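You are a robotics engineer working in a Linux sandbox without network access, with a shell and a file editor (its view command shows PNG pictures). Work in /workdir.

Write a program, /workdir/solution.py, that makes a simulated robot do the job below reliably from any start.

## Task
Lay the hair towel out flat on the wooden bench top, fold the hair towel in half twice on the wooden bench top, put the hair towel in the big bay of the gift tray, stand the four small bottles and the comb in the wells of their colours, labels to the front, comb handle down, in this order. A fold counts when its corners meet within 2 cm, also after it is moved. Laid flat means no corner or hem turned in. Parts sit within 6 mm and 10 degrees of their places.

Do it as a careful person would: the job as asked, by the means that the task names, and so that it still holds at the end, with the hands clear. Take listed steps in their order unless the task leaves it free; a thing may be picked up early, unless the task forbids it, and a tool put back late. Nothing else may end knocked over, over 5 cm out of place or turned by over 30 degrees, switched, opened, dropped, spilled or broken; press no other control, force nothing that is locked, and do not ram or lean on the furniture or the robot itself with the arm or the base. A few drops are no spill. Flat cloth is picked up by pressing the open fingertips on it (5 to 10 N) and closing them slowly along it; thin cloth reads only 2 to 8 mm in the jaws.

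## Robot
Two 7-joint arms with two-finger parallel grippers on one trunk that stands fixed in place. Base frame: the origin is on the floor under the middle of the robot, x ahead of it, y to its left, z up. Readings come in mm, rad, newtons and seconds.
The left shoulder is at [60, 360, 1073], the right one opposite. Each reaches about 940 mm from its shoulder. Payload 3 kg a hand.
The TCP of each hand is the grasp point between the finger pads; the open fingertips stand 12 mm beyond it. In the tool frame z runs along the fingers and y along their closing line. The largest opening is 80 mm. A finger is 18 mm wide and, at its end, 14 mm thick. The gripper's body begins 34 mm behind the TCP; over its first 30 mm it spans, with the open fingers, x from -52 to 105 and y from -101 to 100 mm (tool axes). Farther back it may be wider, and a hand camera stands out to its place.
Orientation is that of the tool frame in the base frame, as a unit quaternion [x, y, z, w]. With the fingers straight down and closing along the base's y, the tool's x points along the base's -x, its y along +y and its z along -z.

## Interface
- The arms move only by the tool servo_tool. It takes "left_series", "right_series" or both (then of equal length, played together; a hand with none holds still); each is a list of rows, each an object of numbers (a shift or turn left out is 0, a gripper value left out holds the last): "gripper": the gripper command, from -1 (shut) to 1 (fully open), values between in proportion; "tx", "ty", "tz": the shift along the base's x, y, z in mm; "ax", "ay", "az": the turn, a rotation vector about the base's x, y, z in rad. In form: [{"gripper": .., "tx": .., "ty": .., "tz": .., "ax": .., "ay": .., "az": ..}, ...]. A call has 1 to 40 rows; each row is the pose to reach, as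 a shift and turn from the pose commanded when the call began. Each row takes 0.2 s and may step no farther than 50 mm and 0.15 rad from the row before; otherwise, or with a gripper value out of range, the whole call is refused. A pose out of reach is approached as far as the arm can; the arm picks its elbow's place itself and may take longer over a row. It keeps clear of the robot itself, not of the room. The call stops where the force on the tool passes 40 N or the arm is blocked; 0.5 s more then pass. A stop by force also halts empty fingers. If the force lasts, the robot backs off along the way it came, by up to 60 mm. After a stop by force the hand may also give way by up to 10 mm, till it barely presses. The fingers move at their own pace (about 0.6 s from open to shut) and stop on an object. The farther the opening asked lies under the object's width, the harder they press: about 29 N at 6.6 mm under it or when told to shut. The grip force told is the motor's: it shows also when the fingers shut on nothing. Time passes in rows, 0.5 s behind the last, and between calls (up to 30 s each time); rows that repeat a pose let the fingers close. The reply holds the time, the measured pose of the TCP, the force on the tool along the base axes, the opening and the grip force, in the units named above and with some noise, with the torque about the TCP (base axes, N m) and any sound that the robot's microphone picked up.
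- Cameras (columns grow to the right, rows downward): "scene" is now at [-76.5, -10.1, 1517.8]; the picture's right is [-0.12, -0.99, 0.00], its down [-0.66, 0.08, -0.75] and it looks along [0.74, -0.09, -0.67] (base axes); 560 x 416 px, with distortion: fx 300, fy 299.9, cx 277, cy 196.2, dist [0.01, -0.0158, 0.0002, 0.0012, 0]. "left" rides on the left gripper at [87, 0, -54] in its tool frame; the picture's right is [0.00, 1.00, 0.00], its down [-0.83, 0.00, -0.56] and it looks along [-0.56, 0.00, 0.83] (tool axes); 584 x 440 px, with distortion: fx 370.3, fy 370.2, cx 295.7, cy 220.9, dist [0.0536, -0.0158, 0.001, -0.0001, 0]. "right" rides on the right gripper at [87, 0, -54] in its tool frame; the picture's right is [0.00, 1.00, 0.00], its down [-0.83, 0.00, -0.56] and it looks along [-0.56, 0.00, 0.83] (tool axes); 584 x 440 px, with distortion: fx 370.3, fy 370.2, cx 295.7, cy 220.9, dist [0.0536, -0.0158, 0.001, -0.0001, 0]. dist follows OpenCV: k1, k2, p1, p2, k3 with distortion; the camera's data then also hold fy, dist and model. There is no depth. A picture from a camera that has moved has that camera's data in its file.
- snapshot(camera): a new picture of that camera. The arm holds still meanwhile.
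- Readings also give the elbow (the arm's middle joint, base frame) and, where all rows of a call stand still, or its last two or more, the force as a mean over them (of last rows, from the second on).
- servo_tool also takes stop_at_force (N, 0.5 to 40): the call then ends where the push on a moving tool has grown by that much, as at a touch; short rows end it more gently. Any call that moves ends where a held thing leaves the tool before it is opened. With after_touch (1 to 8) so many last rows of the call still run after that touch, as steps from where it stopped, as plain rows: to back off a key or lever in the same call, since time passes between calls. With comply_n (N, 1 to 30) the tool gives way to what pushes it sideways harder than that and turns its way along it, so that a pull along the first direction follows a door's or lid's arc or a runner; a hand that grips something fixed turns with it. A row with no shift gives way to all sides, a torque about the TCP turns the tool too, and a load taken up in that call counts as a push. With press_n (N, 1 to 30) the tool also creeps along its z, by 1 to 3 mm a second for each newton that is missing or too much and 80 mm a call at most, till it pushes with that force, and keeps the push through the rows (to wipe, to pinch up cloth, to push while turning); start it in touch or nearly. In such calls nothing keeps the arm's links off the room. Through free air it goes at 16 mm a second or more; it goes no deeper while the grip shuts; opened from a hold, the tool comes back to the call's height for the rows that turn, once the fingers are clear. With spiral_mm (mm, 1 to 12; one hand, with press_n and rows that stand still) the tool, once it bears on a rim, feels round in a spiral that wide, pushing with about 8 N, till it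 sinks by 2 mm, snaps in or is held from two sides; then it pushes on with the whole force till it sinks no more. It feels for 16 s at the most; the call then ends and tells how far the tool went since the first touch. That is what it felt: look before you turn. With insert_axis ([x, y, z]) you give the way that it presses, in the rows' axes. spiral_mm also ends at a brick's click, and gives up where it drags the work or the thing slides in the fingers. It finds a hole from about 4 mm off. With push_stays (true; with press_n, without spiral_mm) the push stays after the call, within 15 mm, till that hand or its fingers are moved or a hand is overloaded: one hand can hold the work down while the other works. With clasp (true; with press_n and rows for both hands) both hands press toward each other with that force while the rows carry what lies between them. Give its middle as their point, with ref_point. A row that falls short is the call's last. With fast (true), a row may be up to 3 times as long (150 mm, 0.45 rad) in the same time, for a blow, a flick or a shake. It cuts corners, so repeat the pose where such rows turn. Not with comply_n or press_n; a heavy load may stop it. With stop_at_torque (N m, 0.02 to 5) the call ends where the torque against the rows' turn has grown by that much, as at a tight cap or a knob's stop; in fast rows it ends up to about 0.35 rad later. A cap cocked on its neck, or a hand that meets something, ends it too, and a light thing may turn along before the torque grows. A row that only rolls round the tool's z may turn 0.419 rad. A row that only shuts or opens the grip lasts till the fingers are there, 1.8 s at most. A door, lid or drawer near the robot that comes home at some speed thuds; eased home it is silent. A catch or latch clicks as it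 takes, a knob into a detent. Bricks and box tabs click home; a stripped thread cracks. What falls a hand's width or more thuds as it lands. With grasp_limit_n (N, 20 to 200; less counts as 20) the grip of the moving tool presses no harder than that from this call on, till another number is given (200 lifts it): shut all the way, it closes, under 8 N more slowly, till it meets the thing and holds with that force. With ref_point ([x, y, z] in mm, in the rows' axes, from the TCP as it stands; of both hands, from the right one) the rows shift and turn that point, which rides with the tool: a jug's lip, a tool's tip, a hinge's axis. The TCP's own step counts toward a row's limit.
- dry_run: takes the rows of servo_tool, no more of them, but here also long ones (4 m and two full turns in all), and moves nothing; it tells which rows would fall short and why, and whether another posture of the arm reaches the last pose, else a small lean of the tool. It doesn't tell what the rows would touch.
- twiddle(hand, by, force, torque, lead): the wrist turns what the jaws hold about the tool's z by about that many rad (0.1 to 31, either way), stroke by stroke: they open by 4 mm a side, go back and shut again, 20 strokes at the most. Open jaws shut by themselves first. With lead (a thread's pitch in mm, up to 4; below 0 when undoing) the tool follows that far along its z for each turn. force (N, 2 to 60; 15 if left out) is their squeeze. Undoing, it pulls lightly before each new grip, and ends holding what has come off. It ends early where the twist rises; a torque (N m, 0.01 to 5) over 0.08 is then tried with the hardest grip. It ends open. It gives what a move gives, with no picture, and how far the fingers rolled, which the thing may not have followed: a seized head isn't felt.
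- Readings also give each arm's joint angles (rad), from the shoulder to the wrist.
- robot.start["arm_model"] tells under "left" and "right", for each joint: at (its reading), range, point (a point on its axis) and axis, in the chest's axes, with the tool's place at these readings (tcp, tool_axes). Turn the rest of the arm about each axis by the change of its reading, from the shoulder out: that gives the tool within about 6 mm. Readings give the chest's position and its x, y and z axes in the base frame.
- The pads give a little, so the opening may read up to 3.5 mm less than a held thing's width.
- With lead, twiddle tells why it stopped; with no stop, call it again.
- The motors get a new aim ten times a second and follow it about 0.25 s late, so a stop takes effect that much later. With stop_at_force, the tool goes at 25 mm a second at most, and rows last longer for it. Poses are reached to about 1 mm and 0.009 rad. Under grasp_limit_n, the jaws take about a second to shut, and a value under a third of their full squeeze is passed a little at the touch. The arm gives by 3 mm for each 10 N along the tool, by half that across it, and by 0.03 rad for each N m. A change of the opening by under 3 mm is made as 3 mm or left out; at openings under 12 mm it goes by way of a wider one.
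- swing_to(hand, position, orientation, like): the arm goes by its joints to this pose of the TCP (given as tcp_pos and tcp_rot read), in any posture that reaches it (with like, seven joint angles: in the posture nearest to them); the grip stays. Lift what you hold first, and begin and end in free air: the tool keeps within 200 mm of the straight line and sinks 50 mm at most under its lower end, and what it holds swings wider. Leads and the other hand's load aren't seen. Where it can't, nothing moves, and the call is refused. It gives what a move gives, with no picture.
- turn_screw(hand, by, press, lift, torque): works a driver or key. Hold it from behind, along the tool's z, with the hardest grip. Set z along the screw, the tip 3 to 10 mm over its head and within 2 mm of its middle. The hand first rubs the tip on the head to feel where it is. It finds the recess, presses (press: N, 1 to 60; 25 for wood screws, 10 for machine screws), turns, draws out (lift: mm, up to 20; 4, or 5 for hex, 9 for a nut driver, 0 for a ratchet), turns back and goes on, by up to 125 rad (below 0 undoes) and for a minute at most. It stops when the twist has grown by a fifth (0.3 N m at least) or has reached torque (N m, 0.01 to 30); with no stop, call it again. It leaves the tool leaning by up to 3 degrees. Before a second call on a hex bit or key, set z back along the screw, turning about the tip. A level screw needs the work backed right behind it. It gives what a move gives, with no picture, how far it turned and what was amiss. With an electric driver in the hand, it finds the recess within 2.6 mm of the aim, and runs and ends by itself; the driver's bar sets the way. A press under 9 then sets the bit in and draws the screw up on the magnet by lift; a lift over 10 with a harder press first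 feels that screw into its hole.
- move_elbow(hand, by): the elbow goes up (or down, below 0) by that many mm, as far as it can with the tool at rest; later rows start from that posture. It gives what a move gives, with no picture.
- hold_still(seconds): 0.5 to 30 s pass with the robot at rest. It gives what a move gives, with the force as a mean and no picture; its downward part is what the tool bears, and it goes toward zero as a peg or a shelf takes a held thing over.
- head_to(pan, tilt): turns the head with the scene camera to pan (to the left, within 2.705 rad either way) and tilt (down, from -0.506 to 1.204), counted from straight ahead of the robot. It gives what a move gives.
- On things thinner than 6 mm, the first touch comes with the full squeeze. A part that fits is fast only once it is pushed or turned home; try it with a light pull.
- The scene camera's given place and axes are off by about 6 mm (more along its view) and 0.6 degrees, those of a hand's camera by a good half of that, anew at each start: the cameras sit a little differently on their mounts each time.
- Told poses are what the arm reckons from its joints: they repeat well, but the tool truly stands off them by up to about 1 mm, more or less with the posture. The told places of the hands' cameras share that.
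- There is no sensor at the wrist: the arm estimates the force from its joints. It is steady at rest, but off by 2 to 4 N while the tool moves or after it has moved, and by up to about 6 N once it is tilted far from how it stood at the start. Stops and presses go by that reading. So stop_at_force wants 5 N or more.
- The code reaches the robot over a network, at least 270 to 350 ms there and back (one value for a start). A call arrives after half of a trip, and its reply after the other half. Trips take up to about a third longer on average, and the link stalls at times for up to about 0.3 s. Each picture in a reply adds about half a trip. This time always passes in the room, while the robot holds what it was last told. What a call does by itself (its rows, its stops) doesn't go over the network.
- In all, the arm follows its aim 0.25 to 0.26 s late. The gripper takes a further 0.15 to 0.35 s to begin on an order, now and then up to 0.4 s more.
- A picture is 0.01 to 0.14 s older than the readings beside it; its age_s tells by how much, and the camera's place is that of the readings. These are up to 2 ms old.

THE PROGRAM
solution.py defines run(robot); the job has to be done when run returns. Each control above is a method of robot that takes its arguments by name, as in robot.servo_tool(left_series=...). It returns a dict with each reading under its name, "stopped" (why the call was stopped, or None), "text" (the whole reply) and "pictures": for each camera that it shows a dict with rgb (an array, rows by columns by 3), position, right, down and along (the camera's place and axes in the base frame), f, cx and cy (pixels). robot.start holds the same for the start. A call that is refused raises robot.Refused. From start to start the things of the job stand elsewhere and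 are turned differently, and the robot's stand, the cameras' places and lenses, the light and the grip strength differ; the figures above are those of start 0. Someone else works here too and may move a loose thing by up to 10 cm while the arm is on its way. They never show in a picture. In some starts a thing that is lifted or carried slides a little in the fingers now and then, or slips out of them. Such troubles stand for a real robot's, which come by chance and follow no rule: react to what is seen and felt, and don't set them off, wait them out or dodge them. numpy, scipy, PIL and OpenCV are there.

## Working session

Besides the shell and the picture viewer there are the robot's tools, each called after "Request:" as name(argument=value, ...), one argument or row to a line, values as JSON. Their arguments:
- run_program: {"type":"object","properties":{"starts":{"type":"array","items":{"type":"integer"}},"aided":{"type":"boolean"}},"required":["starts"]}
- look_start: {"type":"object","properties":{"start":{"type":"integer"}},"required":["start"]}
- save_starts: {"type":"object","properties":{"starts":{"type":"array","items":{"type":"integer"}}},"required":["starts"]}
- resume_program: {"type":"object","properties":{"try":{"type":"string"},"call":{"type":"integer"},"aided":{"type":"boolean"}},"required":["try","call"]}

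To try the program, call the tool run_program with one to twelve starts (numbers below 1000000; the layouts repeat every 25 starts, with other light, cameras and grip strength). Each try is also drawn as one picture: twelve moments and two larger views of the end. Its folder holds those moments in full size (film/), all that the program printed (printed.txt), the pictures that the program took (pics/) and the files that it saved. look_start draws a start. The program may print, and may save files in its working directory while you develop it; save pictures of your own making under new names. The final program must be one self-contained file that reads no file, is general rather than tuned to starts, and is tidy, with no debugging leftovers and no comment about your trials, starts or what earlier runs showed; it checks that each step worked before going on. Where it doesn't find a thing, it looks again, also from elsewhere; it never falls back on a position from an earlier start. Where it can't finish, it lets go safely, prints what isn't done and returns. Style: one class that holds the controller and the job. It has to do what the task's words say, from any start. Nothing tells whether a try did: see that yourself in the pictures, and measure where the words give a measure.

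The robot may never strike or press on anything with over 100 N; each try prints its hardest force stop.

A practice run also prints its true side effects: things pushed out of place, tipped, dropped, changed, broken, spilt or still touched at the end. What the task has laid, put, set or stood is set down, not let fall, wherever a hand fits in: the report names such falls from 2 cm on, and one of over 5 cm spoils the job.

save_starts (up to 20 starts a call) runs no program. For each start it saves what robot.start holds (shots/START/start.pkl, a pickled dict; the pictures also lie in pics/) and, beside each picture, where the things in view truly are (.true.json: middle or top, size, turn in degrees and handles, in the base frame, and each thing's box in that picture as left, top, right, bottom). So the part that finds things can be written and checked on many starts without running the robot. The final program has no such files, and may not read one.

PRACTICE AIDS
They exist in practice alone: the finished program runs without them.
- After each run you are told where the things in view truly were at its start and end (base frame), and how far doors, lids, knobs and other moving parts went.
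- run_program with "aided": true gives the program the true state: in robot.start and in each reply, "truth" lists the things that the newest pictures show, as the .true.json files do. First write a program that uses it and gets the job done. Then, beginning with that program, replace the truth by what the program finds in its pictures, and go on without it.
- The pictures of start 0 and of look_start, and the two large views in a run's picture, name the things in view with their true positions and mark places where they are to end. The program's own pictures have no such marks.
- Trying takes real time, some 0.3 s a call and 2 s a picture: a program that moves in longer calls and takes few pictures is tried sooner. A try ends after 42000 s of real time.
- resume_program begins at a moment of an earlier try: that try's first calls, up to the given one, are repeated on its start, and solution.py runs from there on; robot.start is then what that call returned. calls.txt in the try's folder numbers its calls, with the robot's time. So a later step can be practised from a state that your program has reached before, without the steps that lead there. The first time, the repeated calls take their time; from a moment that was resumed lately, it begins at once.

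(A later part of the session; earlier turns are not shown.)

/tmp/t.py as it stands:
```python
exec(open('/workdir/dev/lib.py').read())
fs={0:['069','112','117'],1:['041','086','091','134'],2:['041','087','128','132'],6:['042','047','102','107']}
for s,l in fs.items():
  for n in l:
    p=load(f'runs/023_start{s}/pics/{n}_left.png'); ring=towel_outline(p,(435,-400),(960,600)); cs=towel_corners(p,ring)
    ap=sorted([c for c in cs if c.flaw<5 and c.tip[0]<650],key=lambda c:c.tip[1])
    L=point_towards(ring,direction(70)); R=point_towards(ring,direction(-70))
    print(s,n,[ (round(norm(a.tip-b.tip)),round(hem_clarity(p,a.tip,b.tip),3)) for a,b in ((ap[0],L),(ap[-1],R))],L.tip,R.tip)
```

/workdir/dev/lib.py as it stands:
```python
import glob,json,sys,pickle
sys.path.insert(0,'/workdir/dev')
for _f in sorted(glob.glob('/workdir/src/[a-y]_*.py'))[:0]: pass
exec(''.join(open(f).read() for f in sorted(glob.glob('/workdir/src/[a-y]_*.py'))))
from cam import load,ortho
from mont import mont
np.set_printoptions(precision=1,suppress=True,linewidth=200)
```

```bash
cd /workdir && ls src dev && mv src/bb_plan.py src/b_z_plan.py && cat dev/mk.sh && wc -l src/* && cat dev/t.py
```

```text
dev:
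b1.py
b2.py
base0.py
base1.py
bl.py
cal.py
cam.py
common.py
exp1.py
exp10.py
exp2.py
exp3.py
exp4.py
exp5.py
exp6.py
exp7.py
exp8.py
exp9.py
fl.sh
hook.py
last.sh
lib.py
log.py
mk.sh
mont.py
r1.py
r2.py
t.py
t2.py
vis.py

src:
a_head.py
b_see.py
bb_plan.py
c_ctrl.py
d_towel.py
e_fold.py
cd /workdir; cat src/[a-y]_*.py dev/hook.py "$@" > solution.py; python3 -m py_compile solution.py
  325 src/a_head.py
  218 src/b_see.py
  123 src/b_z_plan.py
  143 src/c_ctrl.py
  245 src/d_towel.py
   74 src/e_fold.py
 1128 total
exec(open('dev/bl.py').read())
import time
def tp(t):
    p=true_pose(t); it=NAMES[t['name']]
    if p is None:
        A=np.array([[1,0,0],[0,0,1],[0,-1,0.]]).T if it is SHAMPOO else np.array([[0,0,-1],[1,0,0],[0,-1,0.]]).T
        p=Pose(np.array(t['centre'])-A[:,2]*t['size'][2]/2,A)
    return p
for s in range(25):
    T={}
    for f in glob.glob('shots/%d/pics/*.true.json'%s):
        for t in json.load(open(f))['things']: T[t['name']]=t
    y=T['big bay of the gift tray']['top'][1]; tray=standing((705,y,780),0)
    loose={it:tp(T[n]) for n,it in NAMES.items() if n in T}; settled={}; out=[]; t0=time.time()
    for k in range(9):
        if not loose: break
        P=plan_transfers(loose,settled,tray)
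        if not P: out.append('NONE'); break
        t=P[0]; a=yaw_and_tilt('right',loose[t.item].axes@t.grip.axes); b=yaw_and_tilt('right',t.goal.axes@t.grip.axes)
        st=t.goal.at[2]<782
        out.append('%s%s c%.0f h%.0f w%.0f y%.0f>%.0f l%.0f'%(t.item.name[-3:],'*'*int(st),t.cost,t.grip.at[2],t.width,a[0],b[0],norm(b[1])))
        if st: loose[t.item]=t.goal
        else: settled[t.item]=t.goal; del loose[t.item]
    print(s,int(y+90),' | '.join(out),'%.0fs'%(time.time()-t0))
```

```bash
cd /workdir && cat src/a_head.py
```

```text
"""Fold a hair towel into a gift tray and stand four bottles and a comb in the tray's wells.

Lengths are in mm and angles in degrees, in the robot's base frame. A tool orientation is a
yaw about the vertical and a tilt: the horizontal direction in which the fingers lean, scaled
by the angle of the lean.
"""
from collections import namedtuple
from itertools import combinations, permutations

import cv2
import numpy as np
from scipy.ndimage import gaussian_filter1d, map_coordinates, maximum_filter1d
from scipy.optimize import least_squares, minimize
from scipy.spatial.transform import Rotation

# Robot
HANDS = ('left', 'right')
SIDE = {'left': 1, 'right': -1}
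SHOULDER = {'left': np.array([60., 360., 1073.]), 'right': np.array([60., -360., 1073.])}
MID_YAW = {'left': -60., 'right': 60.}      # middle of the wrist's range of turn
FINGERS_DOWN = np.diag([-1., 1., -1.])
CAMERA_AT = np.array([87., 0., -54.])       # hand camera in the tool frame
CAMERA_ALONG = np.array([-0.5615, 0., 0.8275])
UPRIGHT = np.zeros(2)
# Boxes round one half (y > 0) of the gripper, in the tool frame; a finger's y counts from its pad.
FINGER = np.array([[(-9, 0, -8), (9, 14, 12)], [(-11, 0, -34), (11, 26, -8)]], float)
PALM = np.array([[(-25, 0, -100), (25, 101, -34)], [(-52, 0, -100), (0, 23, -34)], [(66, 0, -75), (105, 18, -34)],
                 [(0, 0, -100), (90, 12, -58)], [(-55, 0, -260), (55, 95, -100)]], float)

# Bench and towel
BENCH = 780.                                # height of the top
FRONT = 525.                                # x of its front edge
WOOD = (0.04, -0.15)                        # its colour, as colours() gives it in neutral light
LONG, SHORT = 418., 290.
INSET = 35.                                 # a corner is pinched this far from its tip
HEM_INSET = 30.                             # a hem is pinched this far from its ends
STAGGER = 9.                                # the first fold is set off by this; the second takes it up

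Aim = namedtuple('Aim', 'at yaw tilt gap', defaults=(None, None, None))
Corner = namedtuple('Corner', 'tip into angle flaw')
Box = namedtuple('Box', 'middle along length width')
Pinch = namedtuple('Pinch', 'aim cloth drift')
Pose = namedtuple('Pose', 'at axes')
Band = namedtuple('Band', 'low high depth width colour offset', defaults=(0.,))
Well = namedtuple('Well', 'y depth width squareness colour')
Item = namedtuple('Item', 'name squareness bands label holds well')
Grips = namedtuple('Grips', 'at axes width cost')
Transfer = namedtuple('Transfer', 'cost item grip width goal')

# The tray's frame: origin on the bench under its middle, x towards the wells.
TRAY = np.array([335., 210., 36.])
BAY = np.array([-37.5, 0., 4.])               # middle of the floor of the big bay
WELL_X, WELL_RIM = 128.8, 28.

# An item's frame: origin in the middle of its foot, z along it, x out of its label or flat side.
SHAMPOO = Item('shampoo', 2.65, (Band(0, 88.3, 23, 37, 'green'), Band(88.3, 105, 22.6, 36.6, 'tan')), 'tan',
               (78, 86), Well(75.9, 28, 42, 2.8, 'green'))
CONDITIONER = Item('conditioner', 2.65, (Band(0, 88.3, 23, 37, 'orange'), Band(88.3, 105, 22.6, 36.6, 'teal')), 'teal',
                   (78, 86), Well(26.9, 28, 42, 2.8, 'orange'))
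OIL = Item('hair oil', 2., (Band(0, 27, 28, 28, 'glass'), Band(27, 53, 28, 28, 'white'),
                            Band(53, 62, 28, 28, 'amber'), Band(68, 83, 18, 18, 'black')), None,
           (55, 79), Well(-17.1, 32.5, 32.5, 2., 'glass'))
SERUM = Item('serum', 2., (Band(0, 27.5, 20, 20, 'purple'), Band(27.5, 52.5, 20, 20, 'white'),
                           Band(52.5, 73.5, 20, 20, 'purple'), Band(73.5, 91, 18, 18, 'black')), None,
             (64, 85), Well(-51.9, 24, 24, 2., 'purple'))
COMB = Item('comb', 12., (Band(0, 52, 6, 18, 'teal'), Band(54, 134, 2.5, 17, 'teal', 7.5), Band(52, 135, 5, 8, 'teal', -5)),
            None, (112, 124), Well(-86.1, 22, 9.5, 12., 'teal'))
ITEMS = (SERUM, OIL, SHAMPOO, CONDITIONER, COMB)
SURE = 0.4                                  # a fit of this merit needs no rival
PRINT_SPAN = 106.                          # the round labels bear their print twice, each this wide

# Ranges of the three values of colours(), the brightness counted from that of the wood.
PALETTE = {'green': ((-9, -0.3), (-9, -0.35), (-9, 9)), 'orange': ((0.42, 9), (-9, -0.3), (-9, 9)),
           'teal': ((-9, -0.36), (-0.08, 9), (-9, 9)), 'purple': ((-0.06, 0.13), (0.16, 9), (-1.3, 9)),
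           'white': ((-0.04, 0.04), (-0.06, 0.1), (-0.5, 9)), 'black': ((-0.1, 0.1), (-0.15, 0.15), (-9, -1.35)),
           'amber': ((0.17, 0.42), (-1.2, -0.42), (-1.5, -0.4)), 'glass': ((0.05, 0.42), (-1.2, -0.2), (-1.5, -0.4)),
           'tan': ((0.09, 0.16), (-0.5, -0.26), (-1., 9)), 'card': ((0.15, 0.3), (-0.6, -0.22), (-9, 9))}


# ---------------------------------------------------------------- geometry

def vec(*values):
    return np.array(values, float)


def norm(v):
    return float(np.linalg.norm(v))


def unit(v):
    return np.asarray(v, float) / norm(v)


def heading(v):
    return float(np.degrees(np.arctan2(v[1], v[0])))


def direction(angle):
    return vec(np.cos(np.radians(angle)), np.sin(np.radians(angle)))


def right_of(v):
    return vec(v[1], -v[0])


def wrap(angle, middle=0., period=360.):
    return (angle - middle + period / 2) % period - period / 2 + middle


def cross(a, b):
    return a[..., 0] * b[..., 1] - a[..., 1] * b[..., 0]


def turn(axis, angle):
    return Rotation.from_rotvec(unit(axis) * np.radians(angle)).as_matrix()


def tool_axes(yaw, tilt):
    lean = Rotation.from_rotvec(np.radians([tilt[1], -tilt[0], 0.])).as_matrix()
    return lean @ turn((0, 0, 1), yaw) @ FINGERS_DOWN


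def yaw_and_tilt(hand, axes):
    """The inverse of tool_axes, for one orientation or a stack of them."""
    fingers = axes[..., 2]
    level = np.maximum(np.linalg.norm(fingers[..., :2], axis=-1, keepdims=True), 1e-9)
    yaw = np.degrees(np.arctan2(-axes[..., 1, 0] - axes[..., 0, 1], axes[..., 1, 1] - axes[..., 0, 0]))
    return wrap(yaw, MID_YAW[hand]), fingers[..., :2] / level * np.degrees(np.arctan2(level, -fingers[..., 2:]))


def stretch(hand, at, axes):
    """How far the wrist behind a tool pose is from the shoulder, as a share of the arm's length."""
    wrist = at - 207. * axes[..., 2] - SHOULDER[hand]
    depth = (wrist * axes[..., 2]).sum(-1)
    return np.hypot(np.sqrt((wrist ** 2).sum(-1) - depth ** 2) - 88., depth) / 719.


def in_reach(hand, at, axes):
    return stretch(hand, at, axes) < 0.974


def least_tilt(hand, at, yaw, along=None, most=45):
    """The smallest lean (away from the shoulder, or along a line) that reaches; None if none does."""
    outward = unit((at - SHOULDER[hand])[:2])
    if along is not None:
        outward = along * np.sign(along @ outward)
    for angle in range(most + 1):
        if in_reach(hand, at, tool_axes(yaw, angle * outward)):
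            return angle * outward
    return None


# ---------------------------------------------------------------- pictures

def project(picture, points):
    """Pixel coordinates of points in space."""
    axes = np.array([picture['right'], picture['down'], picture['along']])
    local = (np.asarray(points, float) - picture['position']) @ axes.T
    depth = np.maximum(local[..., 2], 1e-3)
    x, y = local[..., 0] / depth, local[..., 1] / depth
    k1, k2, p1, p2, k3 = picture['dist']
    r2 = np.minimum(x * x + y * y, 2.5)
    radial = 1 + r2 * (k1 + r2 * (k2 + r2 * k3))
    u = x * radial + 2 * p1 * x * y + p2 * (r2 + 2 * x * x)
    v = y * radial + p1 * (r2 + 2 * y * y) + 2 * p2 * x * y
    return np.stack([picture['f'] * u + picture['cx'], picture['fy'] * v + picture['cy']], -1)


def at_height(xy, z):
    xy = np.asarray(xy, float)
    return np.concatenate([xy, np.full(xy.shape[:-1] + (1,), z)], -1)


def sample(picture, image, points, outside=0.):
    """Values of a one-channel image where the points in space appear."""
    uv = project(picture, points)
    return map_coordinates(image, [uv[..., 1], uv[..., 0]], order=1, cval=outside)


def colours(picture, blur=0.8):
    """Log ratios of red and of blue to green, which shadows leave alone, and log brightness."""
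    log = np.log(cv2.GaussianBlur(picture['rgb'].astype(np.float32), (0, 0), blur) + 3)
    cast = picture.get('cast', (0., 0.))
    return log[..., 0] - log[..., 1] - cast[0], log[..., 2] - log[..., 1] - cast[1], log[..., 1]


def pinkness(picture):
    red, blue, _ = colours(picture)
    return np.minimum.reduce([red + 0.65 * blue - 0.15, red - 0.11, blue + 0.12, 0.75 * red + 0.14 - blue])


def towel_outline(picture, low, high, z=BENCH + 3):
    """Outline of the largest pink patch in a window of the bench: anticlockwise, a point per mm."""
    grid = np.stack(np.meshgrid(np.arange(low[0], high[0]), np.arange(low[1], high[1]), indexing='ij'), -1)
    mask = (sample(picture, pinkness(picture), at_height(grid, z), -1.) > 0).astype(np.uint8)
    mask = cv2.morphologyEx(mask, cv2.MORPH_CLOSE, np.ones((3, 3), np.uint8))
    contours = cv2.findContours(mask, cv2.RETR_EXTERNAL, cv2.CHAIN_APPROX_NONE)[0]
    if not contours or max(map(cv2.contourArea, contours)) < 1200:
        return None
    ring = gaussian_filter1d(max(contours, key=cv2.contourArea)[:, 0, ::-1] + np.asarray(low, float), 1., 0, mode='wrap')
    ring = np.vstack([ring, ring[:1]])
    run = np.r_[0, np.cumsum(np.linalg.norm(np.diff(ring, axis=0), axis=1))]
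    ring = np.stack([np.interp(np.arange(run[-1]), run, ring[:, k]) for k in (0, 1)], 1)
    if area(ring) < 0:
        ring = ring[::-1]
    # Seen at a slant, the thickness of the cloth widens its outline.
    along = np.roll(ring, -4, 0) - np.roll(ring, 4, 0)
    inward = np.stack([-along[:, 1], along[:, 0]], 1) / np.maximum(np.linalg.norm(along, axis=1), 1e-6)[:, None]
    slant = np.abs(((ring - picture['position'][:2]) * inward).sum(1)) / (picture['position'][2] - z)
    return ring + inward * np.minimum(2.5 * slant, 4.)[:, None]


def area(ring):
    return float(cross(ring, np.roll(ring, -1, 0)).sum() / 2)


def towel_corners(picture, ring):
    """The points of an outline; the lower its flaw, the more a point is like a free, flat corner."""
    before, after = ring - np.roll(ring, 14, 0), np.roll(ring, -14, 0) - ring
    bend = np.degrees(np.arctan2(cross(before, after), (before * after).sum(1)))
    brightness = colours(picture, 1.3)[2]
    patch = np.array([(s, t) for s in range(7, 48, 3) for t in range(7, 48, 3) if s + t < 62], float)
    found = []
    for i in np.flatnonzero((bend > 40) & (bend == maximum_filter1d(bend, 25, mode='wrap'))):
        middles, sides, crooked = [], [], 0.
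        for sense in (-1, 1):
            edge = ring[(i + sense * np.arange(6, 42)) % len(ring)]
            middle = edge.mean(0)
            side = np.linalg.svd(edge - middle, full_matrices=False)[2][0]
            middles.append(middle)
            sides.append(side * np.sign(side @ (middle - ring[i])))
            crooked = max(crooked, np.abs(cross(edge - middle, side)).max())
        angle = np.degrees(np.arccos(np.clip(sides[0] @ sides[1], -1, 1)))
        if angle > 140:
            continue
        into = unit(sides[0] + sides[1])
        near = ring[(i + np.arange(-12, 13)) % len(ring)]
        tip = near[np.argmin(near @ into)]
        blunt = 12.
        if angle > 60:
            meet = middles[0] + sides[0] * cross(middles[1] - middles[0], sides[1]) / cross(sides[0], sides[1])
            blunt = norm(meet - tip)
            tip = meet if blunt < 8 else tip
        rough = sample(picture, brightness, at_height(tip + patch @ np.array(sides), BENCH + 5)).std()
        flaw = ((angle - 88) / 12) ** 2 + (crooked / 2.5) ** 2 + (blunt / 4) ** 2 + (rough / 0.06) ** 2
        found.append(Corner(tip, into, angle, flaw))
    return sorted(found, key=lambda corner: corner.flaw)


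def hem_clarity(picture, start, end):
    """How plainly an edge of the cloth, on the bench or on other cloth, runs from start to end."""
    brightness = colours(picture, 0.7)[2]
    along = unit(end - start)
    strip = (np.linspace(start, end, 100)[14:66, None]
             + np.arange(-30, 31)[None, :, None] * vec(-along[1], along[0]))
    shade = gaussian_filter1d(sample(picture, brightness, at_height(strip, BENCH + 7)), 1.5, 0)
    pink = sample(picture, pinkness(picture), at_height(strip, BENCH + 7), -1.) > 0
    line = np.minimum(shade[:, :-16], shade[:, 16:]) - shade[:, 8:-8]
    clarity = np.where(pink[:, :-16] != pink[:, 16:], 0.2, line * pink[:, 8:-8]).max(1)
    return float(np.percentile(clarity, 15))


def bare_hem(ring, right, left):
    """Whether the outline runs from one corner to the other as a single, gently bent long hem."""
    first, last = (np.argmin(np.linalg.norm(ring - corner.tip, axis=1)) for corner in (left, right))
    edge = np.roll(ring, -first, 0)[:(last - first) % len(ring) + 1:20]
    if abs(((last - first) % len(ring)) - LONG) > 25:
        return False
    steps = np.diff(edge[1:], axis=0)
    return np.abs(cross(steps[:-1], steps[1:])).max() < 0.3 * 20 ** 2


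def box_round(ring, along):
    """The rectangle round an outline whose length runs in a given direction."""
    axes = np.array([along, right_of(along)])
    low, high = (ring @ axes.T).min(0), (ring @ axes.T).max(0)
    return Box((low + high) / 2 @ axes, along, *(high - low))


def point_towards(ring, away, near=None):
    """Where an outline reaches farthest in a direction, as a corner to pinch."""
    reach = ring @ away
    if near is not None:
        reach = np.where(np.linalg.norm(ring - near, axis=1) < 45, reach, -np.inf)
    i = int(np.argmax(reach))
    around = ring[(i + np.arange(-30, 31)) % len(ring)]
    i += int(np.flatnonzero(around @ away > ring[i] @ away - 8).mean()) - 30
    tip, before, after = ring[np.array([i, i - 60, i + 60]) % len(ring)]
    angle = abs(wrap(heading(before - tip) - heading(after - tip)))
    into = unit(unit(before - tip) + unit(after - tip)) if angle < 140 else -away
    return Corner(tip, into, angle, np.inf)


def mount_error(picture, tcp, axes, gap):
    """Shift (along its own axes) and roll of a hand camera that put the finger pads where they show."""
    log = np.log(cv2.GaussianBlur(picture['rgb'].astype(np.float32).sum(2), (0, 0), 0.7) + 30)
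    across, down = cv2.Sobel(log, -1, 1, 0) / 8, cv2.Sobel(log, -1, 0, 1) / 8
    marks, seen = [], []
    for side in (-1, 1):
        pad = tcp + np.array([[9, side * (gap / 2 + 5), 12], [-8, side * gap / 2, 9]]) @ axes.T
        (u_end, v_end), (u_face, v_face) = np.round(project(picture, pad))
        end = cv2.getRectSubPix(cv2.blur(np.clip(-down, -.3, .3), (27, 1)), (101, 101), (u_end, v_end))
        face = cv2.getRectSubPix(cv2.blur(np.clip(-side * across, -.3, .3), (1, 17)), (101, 101), (u_face, v_face))
        fit = (np.minimum(end, face) + 0.3 * (end + face))[4:-4, 4:-4]
        row, column = np.add(np.unravel_index(np.argmax(fit), fit.shape), 4)
        if min(end[row, column], face[row, column]) < 0.035:
            return None
        steps = np.arange(-3, 4)
        marks.append(pad)
        seen += [v_end + row - 50 + np.average(steps, weights=np.maximum(end[row + steps, column], 0) ** 2),
                 u_face + column - 50 + np.average(steps, weights=np.maximum(face[row, column + steps], 0) ** 2)]

    def misfit(error):
        pixels = project(remounted(picture, np.insert(error, 3, (0., 0.))), np.array(marks))
        return np.stack([pixels[:, 0, 1], pixels[:, 1, 0]], 1).ravel() - seen

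    error = least_squares(misfit, np.zeros(4)).x
    return np.insert(error, 3, (0., 0.)) if norm(error[:3]) < 16 and abs(error[3]) < 1.5 else None


def remounted(picture, error):
    """A picture whose camera is shifted along its own axes and turned about them."""
    axes = np.array([picture['right'], picture['down'], picture['along']])
    right, down, along = Rotation.from_rotvec(np.radians(error[3:]) @ axes).apply(axes)
    return {**picture, 'position': picture['position'] + error[:3] @ axes, 'right': right, 'down': down, 'along': along}
```

```bash
cd /workdir && ls src && cat src/b_see.py src/b_z_plan.py
```

```text
a_head.py
b_see.py
b_z_plan.py
c_ctrl.py
d_towel.py
e_fold.py


# ---------------------------------------------------------------- finding rigid things

def standing(at, yaw):
    return Pose(np.asarray(at, float), turn((0, 0, 1), yaw))


def placed(pose, points):
    return pose.at + points @ pose.axes.T


def nudged(pose, change):
    """A pose shifted along, and turned about, its own axes."""
    return Pose(placed(pose, change[:3]), pose.axes @ Rotation.from_rotvec(np.radians(change[3:6])).as_matrix())


def oval(depth, width, squareness):
    angles = np.linspace(0, 2 * np.pi, 72, endpoint=False)
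    circle = np.stack([np.cos(angles), np.sin(angles)], 1)
    return np.sign(circle) * np.abs(circle) ** (2 / squareness) * (depth / 2, width / 2)


def dashes(ring, step):
    """Short strokes, as pairs of points, spread evenly round a closed line."""
    ring = np.vstack([ring, ring[:1]])
    run = np.r_[0, np.cumsum(np.linalg.norm(np.diff(ring, axis=0), axis=1))]
    at = np.arange(step / 2, run[-1] - 0.2, step)[:, None] + (0, 0.2)
    return np.stack([np.interp(at, run, ring[:, k]) for k in (0, 1)], -1)


def tray_edges():
    """Strokes along the inner and the outer edge of the tray's rim and of each well's."""
    corners = np.array([(1, 1), (-1, 1), (-1, -1), (1, -1)])
    edges = [at_height(dashes(corners * (TRAY[:2] / 2 - wall), 6.), TRAY[2]) for wall in (0, 4)]
    for well in (item.well for item in ITEMS):
        edges += [at_height(dashes(oval(well.depth + wall, well.width + wall, well.squareness), 4.) + (WELL_X, well.y),
                            WELL_RIM) for wall in (0, 4.6)]
    return np.vstack(edges)


def item_edges(item, eye):
    """Strokes along those edges of an item that show from an eye, all in the item's frame."""
    edges = []
    for band in item.bands:
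        ring = dashes(oval(band.depth, band.width, item.squareness) + (0, band.offset), 1.)
        facing = cross(ring[:, 1] - ring[:, 0], ring[:, 0] - eye[:2]) > 0
        heights = np.arange(band.low + 2, band.high - 1, 3.)[:, None, None] + vec(0, 0.2)[:, None]
        edges += [at_height(ring[i, 0], 0.) + heights * (0, 0, 1) for i in np.flatnonzero(facing != np.roll(facing, 1))]
        edges.append(at_height(ring[facing][1::3], band.low))
    edges.append(at_height(ring[facing | (eye[2] > band.high)][1::3], band.high))
    return np.vstack(edges)


def in_view(picture, pixels):
    """Which pixels lie inside a hand camera's picture and clear of its open fingers."""
    height, width = picture['rgb'].shape[:2]
    inside = ((pixels > 3) & (pixels < (width - 4, height - 4))).all(-1)
    return inside & ~((pixels[..., 1] > 0.75 * height) & (np.abs(pixels[..., 0] - picture['cx']) > 0.17 * width))


def edge_fit(views, pixels_of, doubt, reach):
    """Finds the small change that brings strokes onto the edges in pictures.

    Views are pairs of a picture and its strokes, pixels_of(change, picture, strokes) tells where these
    appear, doubt is the likely size of each part of the change, and edges are sought within reach pixels.
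    Returns the change and the share of the strokes that came to lie on an edge.
    """
    offsets = np.arange(-reach, reach + 0.1, 0.5)
    change, slopes, strengths = np.zeros(len(doubt)), [], []
    for picture, strokes in views:
        pixels = pixels_of(change, picture, strokes)
        normals = (pixels[:, 1] - pixels[:, 0])[:, ::-1] * (1, -1)
        normals /= np.linalg.norm(normals, axis=1)[:, None] + 1e-9
        shown = in_view(picture, pixels[:, 0])
        slopes.append(np.stack([((pixels_of(step, picture, strokes) - pixels)[:, 0] * normals).sum(1) * 20
                                for step in np.diag(doubt) / 20], 1)[shown])
        at = (pixels[:, :1] + offsets[:, None] * normals[:, None]).astype(np.float32)
        across = cv2.remap(cv2.GaussianBlur(picture['rgb'].astype(np.float32), (0, 0), 0.6), at, None,
                           cv2.INTER_CUBIC, borderMode=cv2.BORDER_REPLICATE)[shown]
        strengths.append((np.gradient(across, 0.5, axis=1) ** 2).sum(2) / (across.mean((1, 2))[:, None] + 20) ** 2)
    slopes, strengths = np.vstack(slopes), np.vstack(strengths)
    if not len(slopes):
        return change, 0.
    for spread in np.r_[np.geomspace(reach / 2, 1, 12), np.ones(10)]:
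        weights = strengths * np.exp(-((offsets - (slopes @ change)[:, None]) / spread) ** 2 / 2) + 1e-9
        trust = weights.sum(1) / (weights.sum(1) + 0.02 * spread)
        nearest = weights @ offsets / weights.sum(1)
        change = np.linalg.solve(slopes.T @ (slopes * trust[:, None]) + np.eye(len(doubt)), slopes.T @ (trust * nearest))
    return change * doubt, float(np.mean(trust * (np.abs(nearest - slopes @ change) < 0.7)))


def fit_item(item, pose, pictures, doubt, reaches=(7., 3.)):
    """An item's pose made exact, and how well the pictures bear it out."""
    for reach in reaches:
        views = [(picture, item_edges(item, (picture['position'] - pose.at) @ pose.axes)) for picture in pictures]
        change, support = edge_fit(views, lambda c, picture, strokes: project(picture, placed(nudged(pose, c), strokes)),
                                   np.asarray(doubt, float), reach)
        pose = nudged(pose, change)
    return pose, support


def fit_tray(tray, pictures, mount_doubt=np.zeros(6), reaches=(10., 5., 3.)):
    """The tray's pose made exact, what was wrong with the camera's mount, and how well that is borne out."""
    error = np.zeros(6)
    for reach in reaches:
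        change, support = edge_fit(
            [(picture, tray_edges()) for picture in pictures],
            lambda c, picture, strokes: project(remounted(picture, error + c[6:]), placed(nudged(tray, c), strokes)),
            np.r_[8, 8, 0, 0, 0, 2, mount_doubt], reach)
        tray, error = nudged(tray, change), error + change[6:]
    return tray, error, support


def likeness(picture, colour, points):
    """How much a picture has a colour of the palette where points appear, from 0 to 1."""
    if colour not in picture:
        red, blue, bright = colours(picture)
        wood = (np.abs(red - WOOD[0]) < 0.05) & (np.abs(blue - WOOD[1]) < 0.06)
        bright = bright - np.median(bright[wood] if wood.mean() > 0.05 else bright)
        for name, ranges in PALETTE.items():
            excess = [np.maximum(low - value, value - high) / slack
                      for value, (low, high), slack in zip((red, blue, bright), ranges, (0.08, 0.08, 0.25))]
            picture[name] = np.clip(1 - np.max(excess, 0), 0, 1)
    return sample(picture, picture[colour], points)


def agreement(item, pose, pictures):
    """The share of an item's surface in view that has the colour it should have in this pose."""
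    right = shown = 0.
    for band in item.bands:
        ring = dashes(oval(band.depth, band.width, item.squareness) + (0, band.offset), 4.)
        heights = np.arange(band.low + 3, band.high - 2, 4.)[:, None, None]
        points = at_height(ring[:, 0], 0.) + heights * (0, 0, 1)
        normals = at_height((ring[:, 1] - ring[:, 0])[:, ::-1] * (5, -5), 0.) @ pose.axes.T
        on_label = (points[..., 0] > 0) & (np.abs(points[..., 1]) < 13) & (np.abs(points[..., 2] - 53) < 26)
        points = placed(pose, points)
        for picture in pictures:
            sight = picture['position'] - points
            facing = (sight * normals).sum(-1) / np.linalg.norm(sight, axis=-1)
            weights = np.maximum(facing - 0.15, 0) * in_view(picture, project(picture, points))
            like = np.where(on_label, likeness(picture, item.label or band.colour, points), likeness(picture, band.colour, points))
            right, shown = right + (weights * like).sum(), shown + weights.sum()
    return right / (shown + 3)


def print_angle(item, pose, pictures):
    """How far round a round bottle's axis the middle of its print lies from the pose's x, and how surely."""
    angles = np.arange(0., 360., 3.)
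    normals = at_height(direction(angles).T, 0.)
    label = item.bands[1]
    points = placed(pose, normals * label.width / 2 + np.arange(label.low + 2, label.high - 1.5, 0.5)[:, None, None] * (0, 0, 1))
    votes = np.zeros(len(angles))
    for picture in pictures:
        sight = picture['position'] - points[0]
        facing = (sight * (normals @ pose.axes.T)).sum(-1) / np.linalg.norm(sight, axis=-1)
        bright = sample(picture, colours(picture, 0.5)[2], points)
        paper = np.percentile(bright, 80, axis=0)
        ink = maximum_filter1d(paper - np.percentile(bright[6:-6], 8, axis=0), 3, mode='wrap')
        weights = (np.clip(3 * facing - 0.6, 0, 1) * in_view(picture, project(picture, points)).all(0)
                   * (np.mean(likeness(picture, 'white', points), 0) > 0.25))
        if weights.any():
            votes += weights * np.clip(2 * ink / max(0.55 * np.percentile(ink[weights > 0], 85), 0.15) - 2, -1, 1)
    middles = np.arange(-90., 90.)
    printed = np.clip((PRINT_SPAN / 2 - np.abs(wrap(angles - middles[:, None], 0., 180.))) / 5, -1, 1)
    fits = printed @ votes
    best = int(np.argmax(fits))
    return middles[best] - 3, fits[best] - fits[np.abs(wrap(middles - middles[best], 0., 180.)) > 15].max()


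def glimpses(item, pictures, feet, along, count):
    """Of many places of an item's foot, each with a direction of its axis, a few where its colours show."""
    scores = np.zeros(len(feet))
    for picture in pictures:
        outward = picture['position'] - feet
        outward -= along * (outward * along).sum(1)[:, None]
        outward /= np.linalg.norm(outward, axis=1)[:, None]
        score = 1.
        for band in item.bands:
            heights = np.linspace(band.low + 4, band.high - 4, int((band.high - band.low) / 18) + 2)
            points = feet + band.depth / 2 * outward + heights[:, None, None] * along
            like = likeness(picture, band.colour, points)
            if item.label and band.low == 0:
                like[2:-1] = np.maximum(like[2:-1], likeness(picture, item.label, points[2:-1]))
            score = score * (0.1 + like.mean(0) ** 2)
        scores += score ** (1 / len(item.bands))
    found = []
    for _ in range(count):
        best = int(np.argmax(scores))
        found.append((feet[best], along[best]))
        scores[(np.linalg.norm(feet - feet[best], axis=1) < 14) & (along @ along[best] > 0.8)] = 0
    return found


def best_fit(item, poses, pictures, doubt):
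    """Fits an item from several first guesses; returns the most convincing pose and its merit."""
    fits = [fit_item(item, pose, pictures, doubt) for pose in poses]
    fits = [(pose, agreement(item, pose, pictures) * support) for pose, support in fits]
    return max(fits, key=lambda fit: fit[1])


def search_item(item, pictures, low, high):
    """The pose in which an item, standing or else lying, best explains pictures of a part of the bench."""
    def guesses(heights, directions, spins):
        grid = np.mgrid[low[0]:high[0]:5, low[1]:high[1]:5].reshape(2, -1).T
        feet = np.vstack([at_height(grid, BENCH + height) for height in heights for _ in directions])
        along = np.repeat(directions * len(heights), len(grid), 0)
        for foot, axis in glimpses(item, pictures, feet, along, 3):
            upright = Rotation.from_rotvec(np.cross((0, 0, 1), axis) * np.pi / 2).as_matrix()
            for spin in range(0, 360, spins) if item.squareness > 2 else [0]:
                yield Pose(foot, upright @ turn((0, 0, 1), heading(axis) + spin))

    found = best_fit(item, guesses((4,), [(0., 0., 1.)], 45), pictures, (4, 4, 4, 0, 0, 15 * (item.squareness > 2)))
    if found[1] < SURE:
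        level = [vec(*direction(angle), 0) for angle in range(0, 360, 12)]
        lying = best_fit(item, guesses((12, 32), level, 90), pictures, (5, 5, 5, 4, 4, 4 * (item.squareness > 2)))
        found = max(found, lying, key=lambda fit: fit[1])
    return found


# ---------------------------------------------------------------- planning the right hand's grips

def hull(item, pose):
    """Points all over an item."""
    return placed(pose, np.vstack([
        at_height(dashes(oval(band.depth, band.width, item.squareness) + (0, band.offset), 8.)[:, 0], height)
        for band in item.bands for height in np.linspace(band.low, band.high, int((band.high - band.low) / 14) + 2)]))


def seats(item, tray):
    """The poses in which an item stands rightly in its well."""
    yaws = (90., -90.) if item is COMB else (180.,) if item.label else (180., 0.)
    return [nudged(tray, vec(WELL_X, item.well.y, BAY[2], 0, 0, yaw)) for yaw in yaws]


def clearance(at, axes, points, gap=None):
    """For each tool pose, the distance of the nearest point from the palm or, given their gap, the fingers too."""
    local = (points - at[:, None]) @ axes
    local[..., 1] = np.abs(local[..., 1])
    parts = [(local, box) for box in PALM]
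    if gap is not None:
        parts += [(local - np.reshape(gap, (-1, 1, 1)) * (0, 0.5, 0), box) for box in FINGER]
    return np.sqrt(np.min([(np.maximum(np.maximum(low - p, p - high), 0) ** 2).sum(-1).min(1) for p, (low, high) in parts], 0))


def lowest(at, axes, boxes, spread=0.):
    """For each tool pose, the height of the lowest corner of boxes that are set `spread` farther out."""
    up = axes[:, 2, None]
    ends = np.minimum(boxes[:, 0] * up, boxes[:, 1] * up)
    return at[:, 2] + (ends[..., 0] + ends[..., 2] - np.abs(up[..., 1]) * (boxes[:, 1, 1] + np.reshape(spread, (-1, 1)))).min(1)


def grips(item, pose):
    """The ways to hold an item that rests in a pose, in its own frame, with what speaks against each."""
    lying = pose.axes[2, 2] < 0.7
    found = []
    for hold in item.holds:
        bands = [band for band in item.bands if band.low < hold < band.high]
        depth = max(band.depth for band in bands)
        sides = [band.offset + side * band.width / 2 for band in bands for side in (-1, 1)]
        for side in range(0, 360, 15 if item.squareness == 2 else 90):
            edgewise = item.squareness > 2 and side % 180 != 0
            for pitch in np.arange(-52.5, 53, 7.5):
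                found.append((vec(0, edgewise * (max(sides) + min(sides)) / 2, hold),
                              turn((0, 0, 1), side - 90) @ turn((0, 1, 0), pitch) @ FINGERS_DOWN,
                              np.ptp(sides) if edgewise else depth,
                              3 * (hold != item.holds[0]) + edgewise * (30 if item is COMB else 5) + abs(pitch) / 6))
    at, axes, width, cost = map(np.array, zip(*found))
    if lying:
        sunk = hull(item, pose)[:, 2].min() + 2 - lowest(placed(pose, at), pose.axes @ axes, FINGER, width / 2 + 7)
        at = at + np.maximum(sunk, 0)[:, None] * pose.axes[2]
        cost = np.where(np.abs(axes[:, :, 1] @ pose.axes[2]) < 0.15, cost + np.maximum(sunk, 0), np.inf)
    usable = (clearance(at, axes, hull(item, standing((0, 0, 0), 0))) > 3) & np.isfinite(cost)
    return Grips(at[usable], axes[usable], width[usable], cost[usable])


def strain(ways, pose, floor):
    """How awkward each grip on an item in a pose is for the arm; infinite where it is not to be done."""
    at, axes = placed(pose, ways.at), pose.axes @ ways.axes
    yaw, tilt = yaw_and_tilt('right', axes)
    lean = np.linalg.norm(tilt, axis=1)
    outward = (pose.at - SHOULDER['right'])[:2]
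    twist = np.abs(yaw - heading(outward) - 45) + lean / 3
    reach = np.maximum(stretch('right', at, axes), stretch('right', at + (0, 0, 35), axes))
    cramped = np.maximum(tilt @ unit(outward) - 25, 0) * (norm(outward) < 620)
    cost = np.maximum(twist - 120, 0) / 4 + np.maximum(reach - 0.96, 0) * 400 + cramped / 2 + lean / 12
    fine = (lean < 53) & (twist < 152) & (yaw > -115) & (reach < 0.992) & (lowest(at, axes, PALM) > floor)
    return np.where(fine, cost, np.inf)


def crowding(ways, pose, points):
    """How much points are in the way of each grip on an item in a pose."""
    points = points[np.linalg.norm(points - pose.at, axis=1) < 300]
    if not len(points):
        return np.zeros(len(ways.at))
    room = clearance(placed(pose, ways.at), pose.axes @ ways.axes, points, ways.width + 14)
    return np.where(room > 2, np.maximum(12 - room, 0) ** 2 / 4, np.inf)


def plan_transfers(loose, settled, tray):
    """The moves to choose from for the item that had best go next, best first.

    loose and settled give the poses of the items that are yet to go to their wells and that are there.
    Where no grip serves both places, the item is stood on the bench left of the tray first.
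    """
    rim = placed(tray, tray_edges()[::2, 0])
    now = {item: hull(item, pose) for item, pose in {**loose, **settled}.items()}
    then = {item: hull(item, seats(item, tray)[0]) for item in loose}
    spare = max((placed(tray, vec(x, 200, 0)) for x in (-40, -110, 30)),
                key=lambda at: min(90., *(np.linalg.norm(points - at, axis=1).min() for points in now.values())))
    options = {}
    for item, pose in loose.items():
        ways = grips(item, pose)
        others = [other for other in loose if other is not item]
        fixed = np.vstack([rim] + [now[other] for other in settled])
        picking = ways.cost + strain(ways, pose, min(pose.at[2], BENCH + 30) + 12) + crowding(ways, pose, fixed)
        ways = Grips(*(values[np.isfinite(picking)] for values in ways))
        picking = picking[np.isfinite(picking)]
        before = {other: crowding(ways, pose, now[other]) for other in others}
        goals = [(seat, strain(ways, seat, BENCH + 48) + crowding(ways, seat, fixed),
                  {other: crowding(ways, seat, then[other]) for other in others}) for seat in seats(item, tray)]
        if item is not COMB:
            goals += [(standing(spare, yaw), 60. + strain(ways, standing(spare, yaw), BENCH + 15), {}) for yaw in range(60, 241, 30)]
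        options[item] = ways, picking, before, goals

    def costs(item, done):
        _, picking, before, goals = options[item]
        picking = picking + sum(cost for other, cost in before.items() if other not in done)
        return np.array([picking + placing + sum(cost for other, cost in after.items() if other in done)
                         for _, placing, after in goals])

    def total(order):
        return (sum(min(costs(item, order[:k]).min(initial=np.inf), 1000. / (k + 1)) for k, item in enumerate(order))
                + 300 * (COMB in order[:-1]))

    item = min(permutations(loose), key=total)[0]
    ways, _, _, goals = options[item]
    table = costs(item, ())
    ranked = zip(*np.unravel_index(np.argsort(table, axis=None)[:30], table.shape)) if table.size else ()
    return [Transfer(table[k, i], item, Pose(ways.at[i], ways.axes[i]), ways.width[i], goals[k][0])
            for k, i in ranked if np.isfinite(table[k, i])]
```

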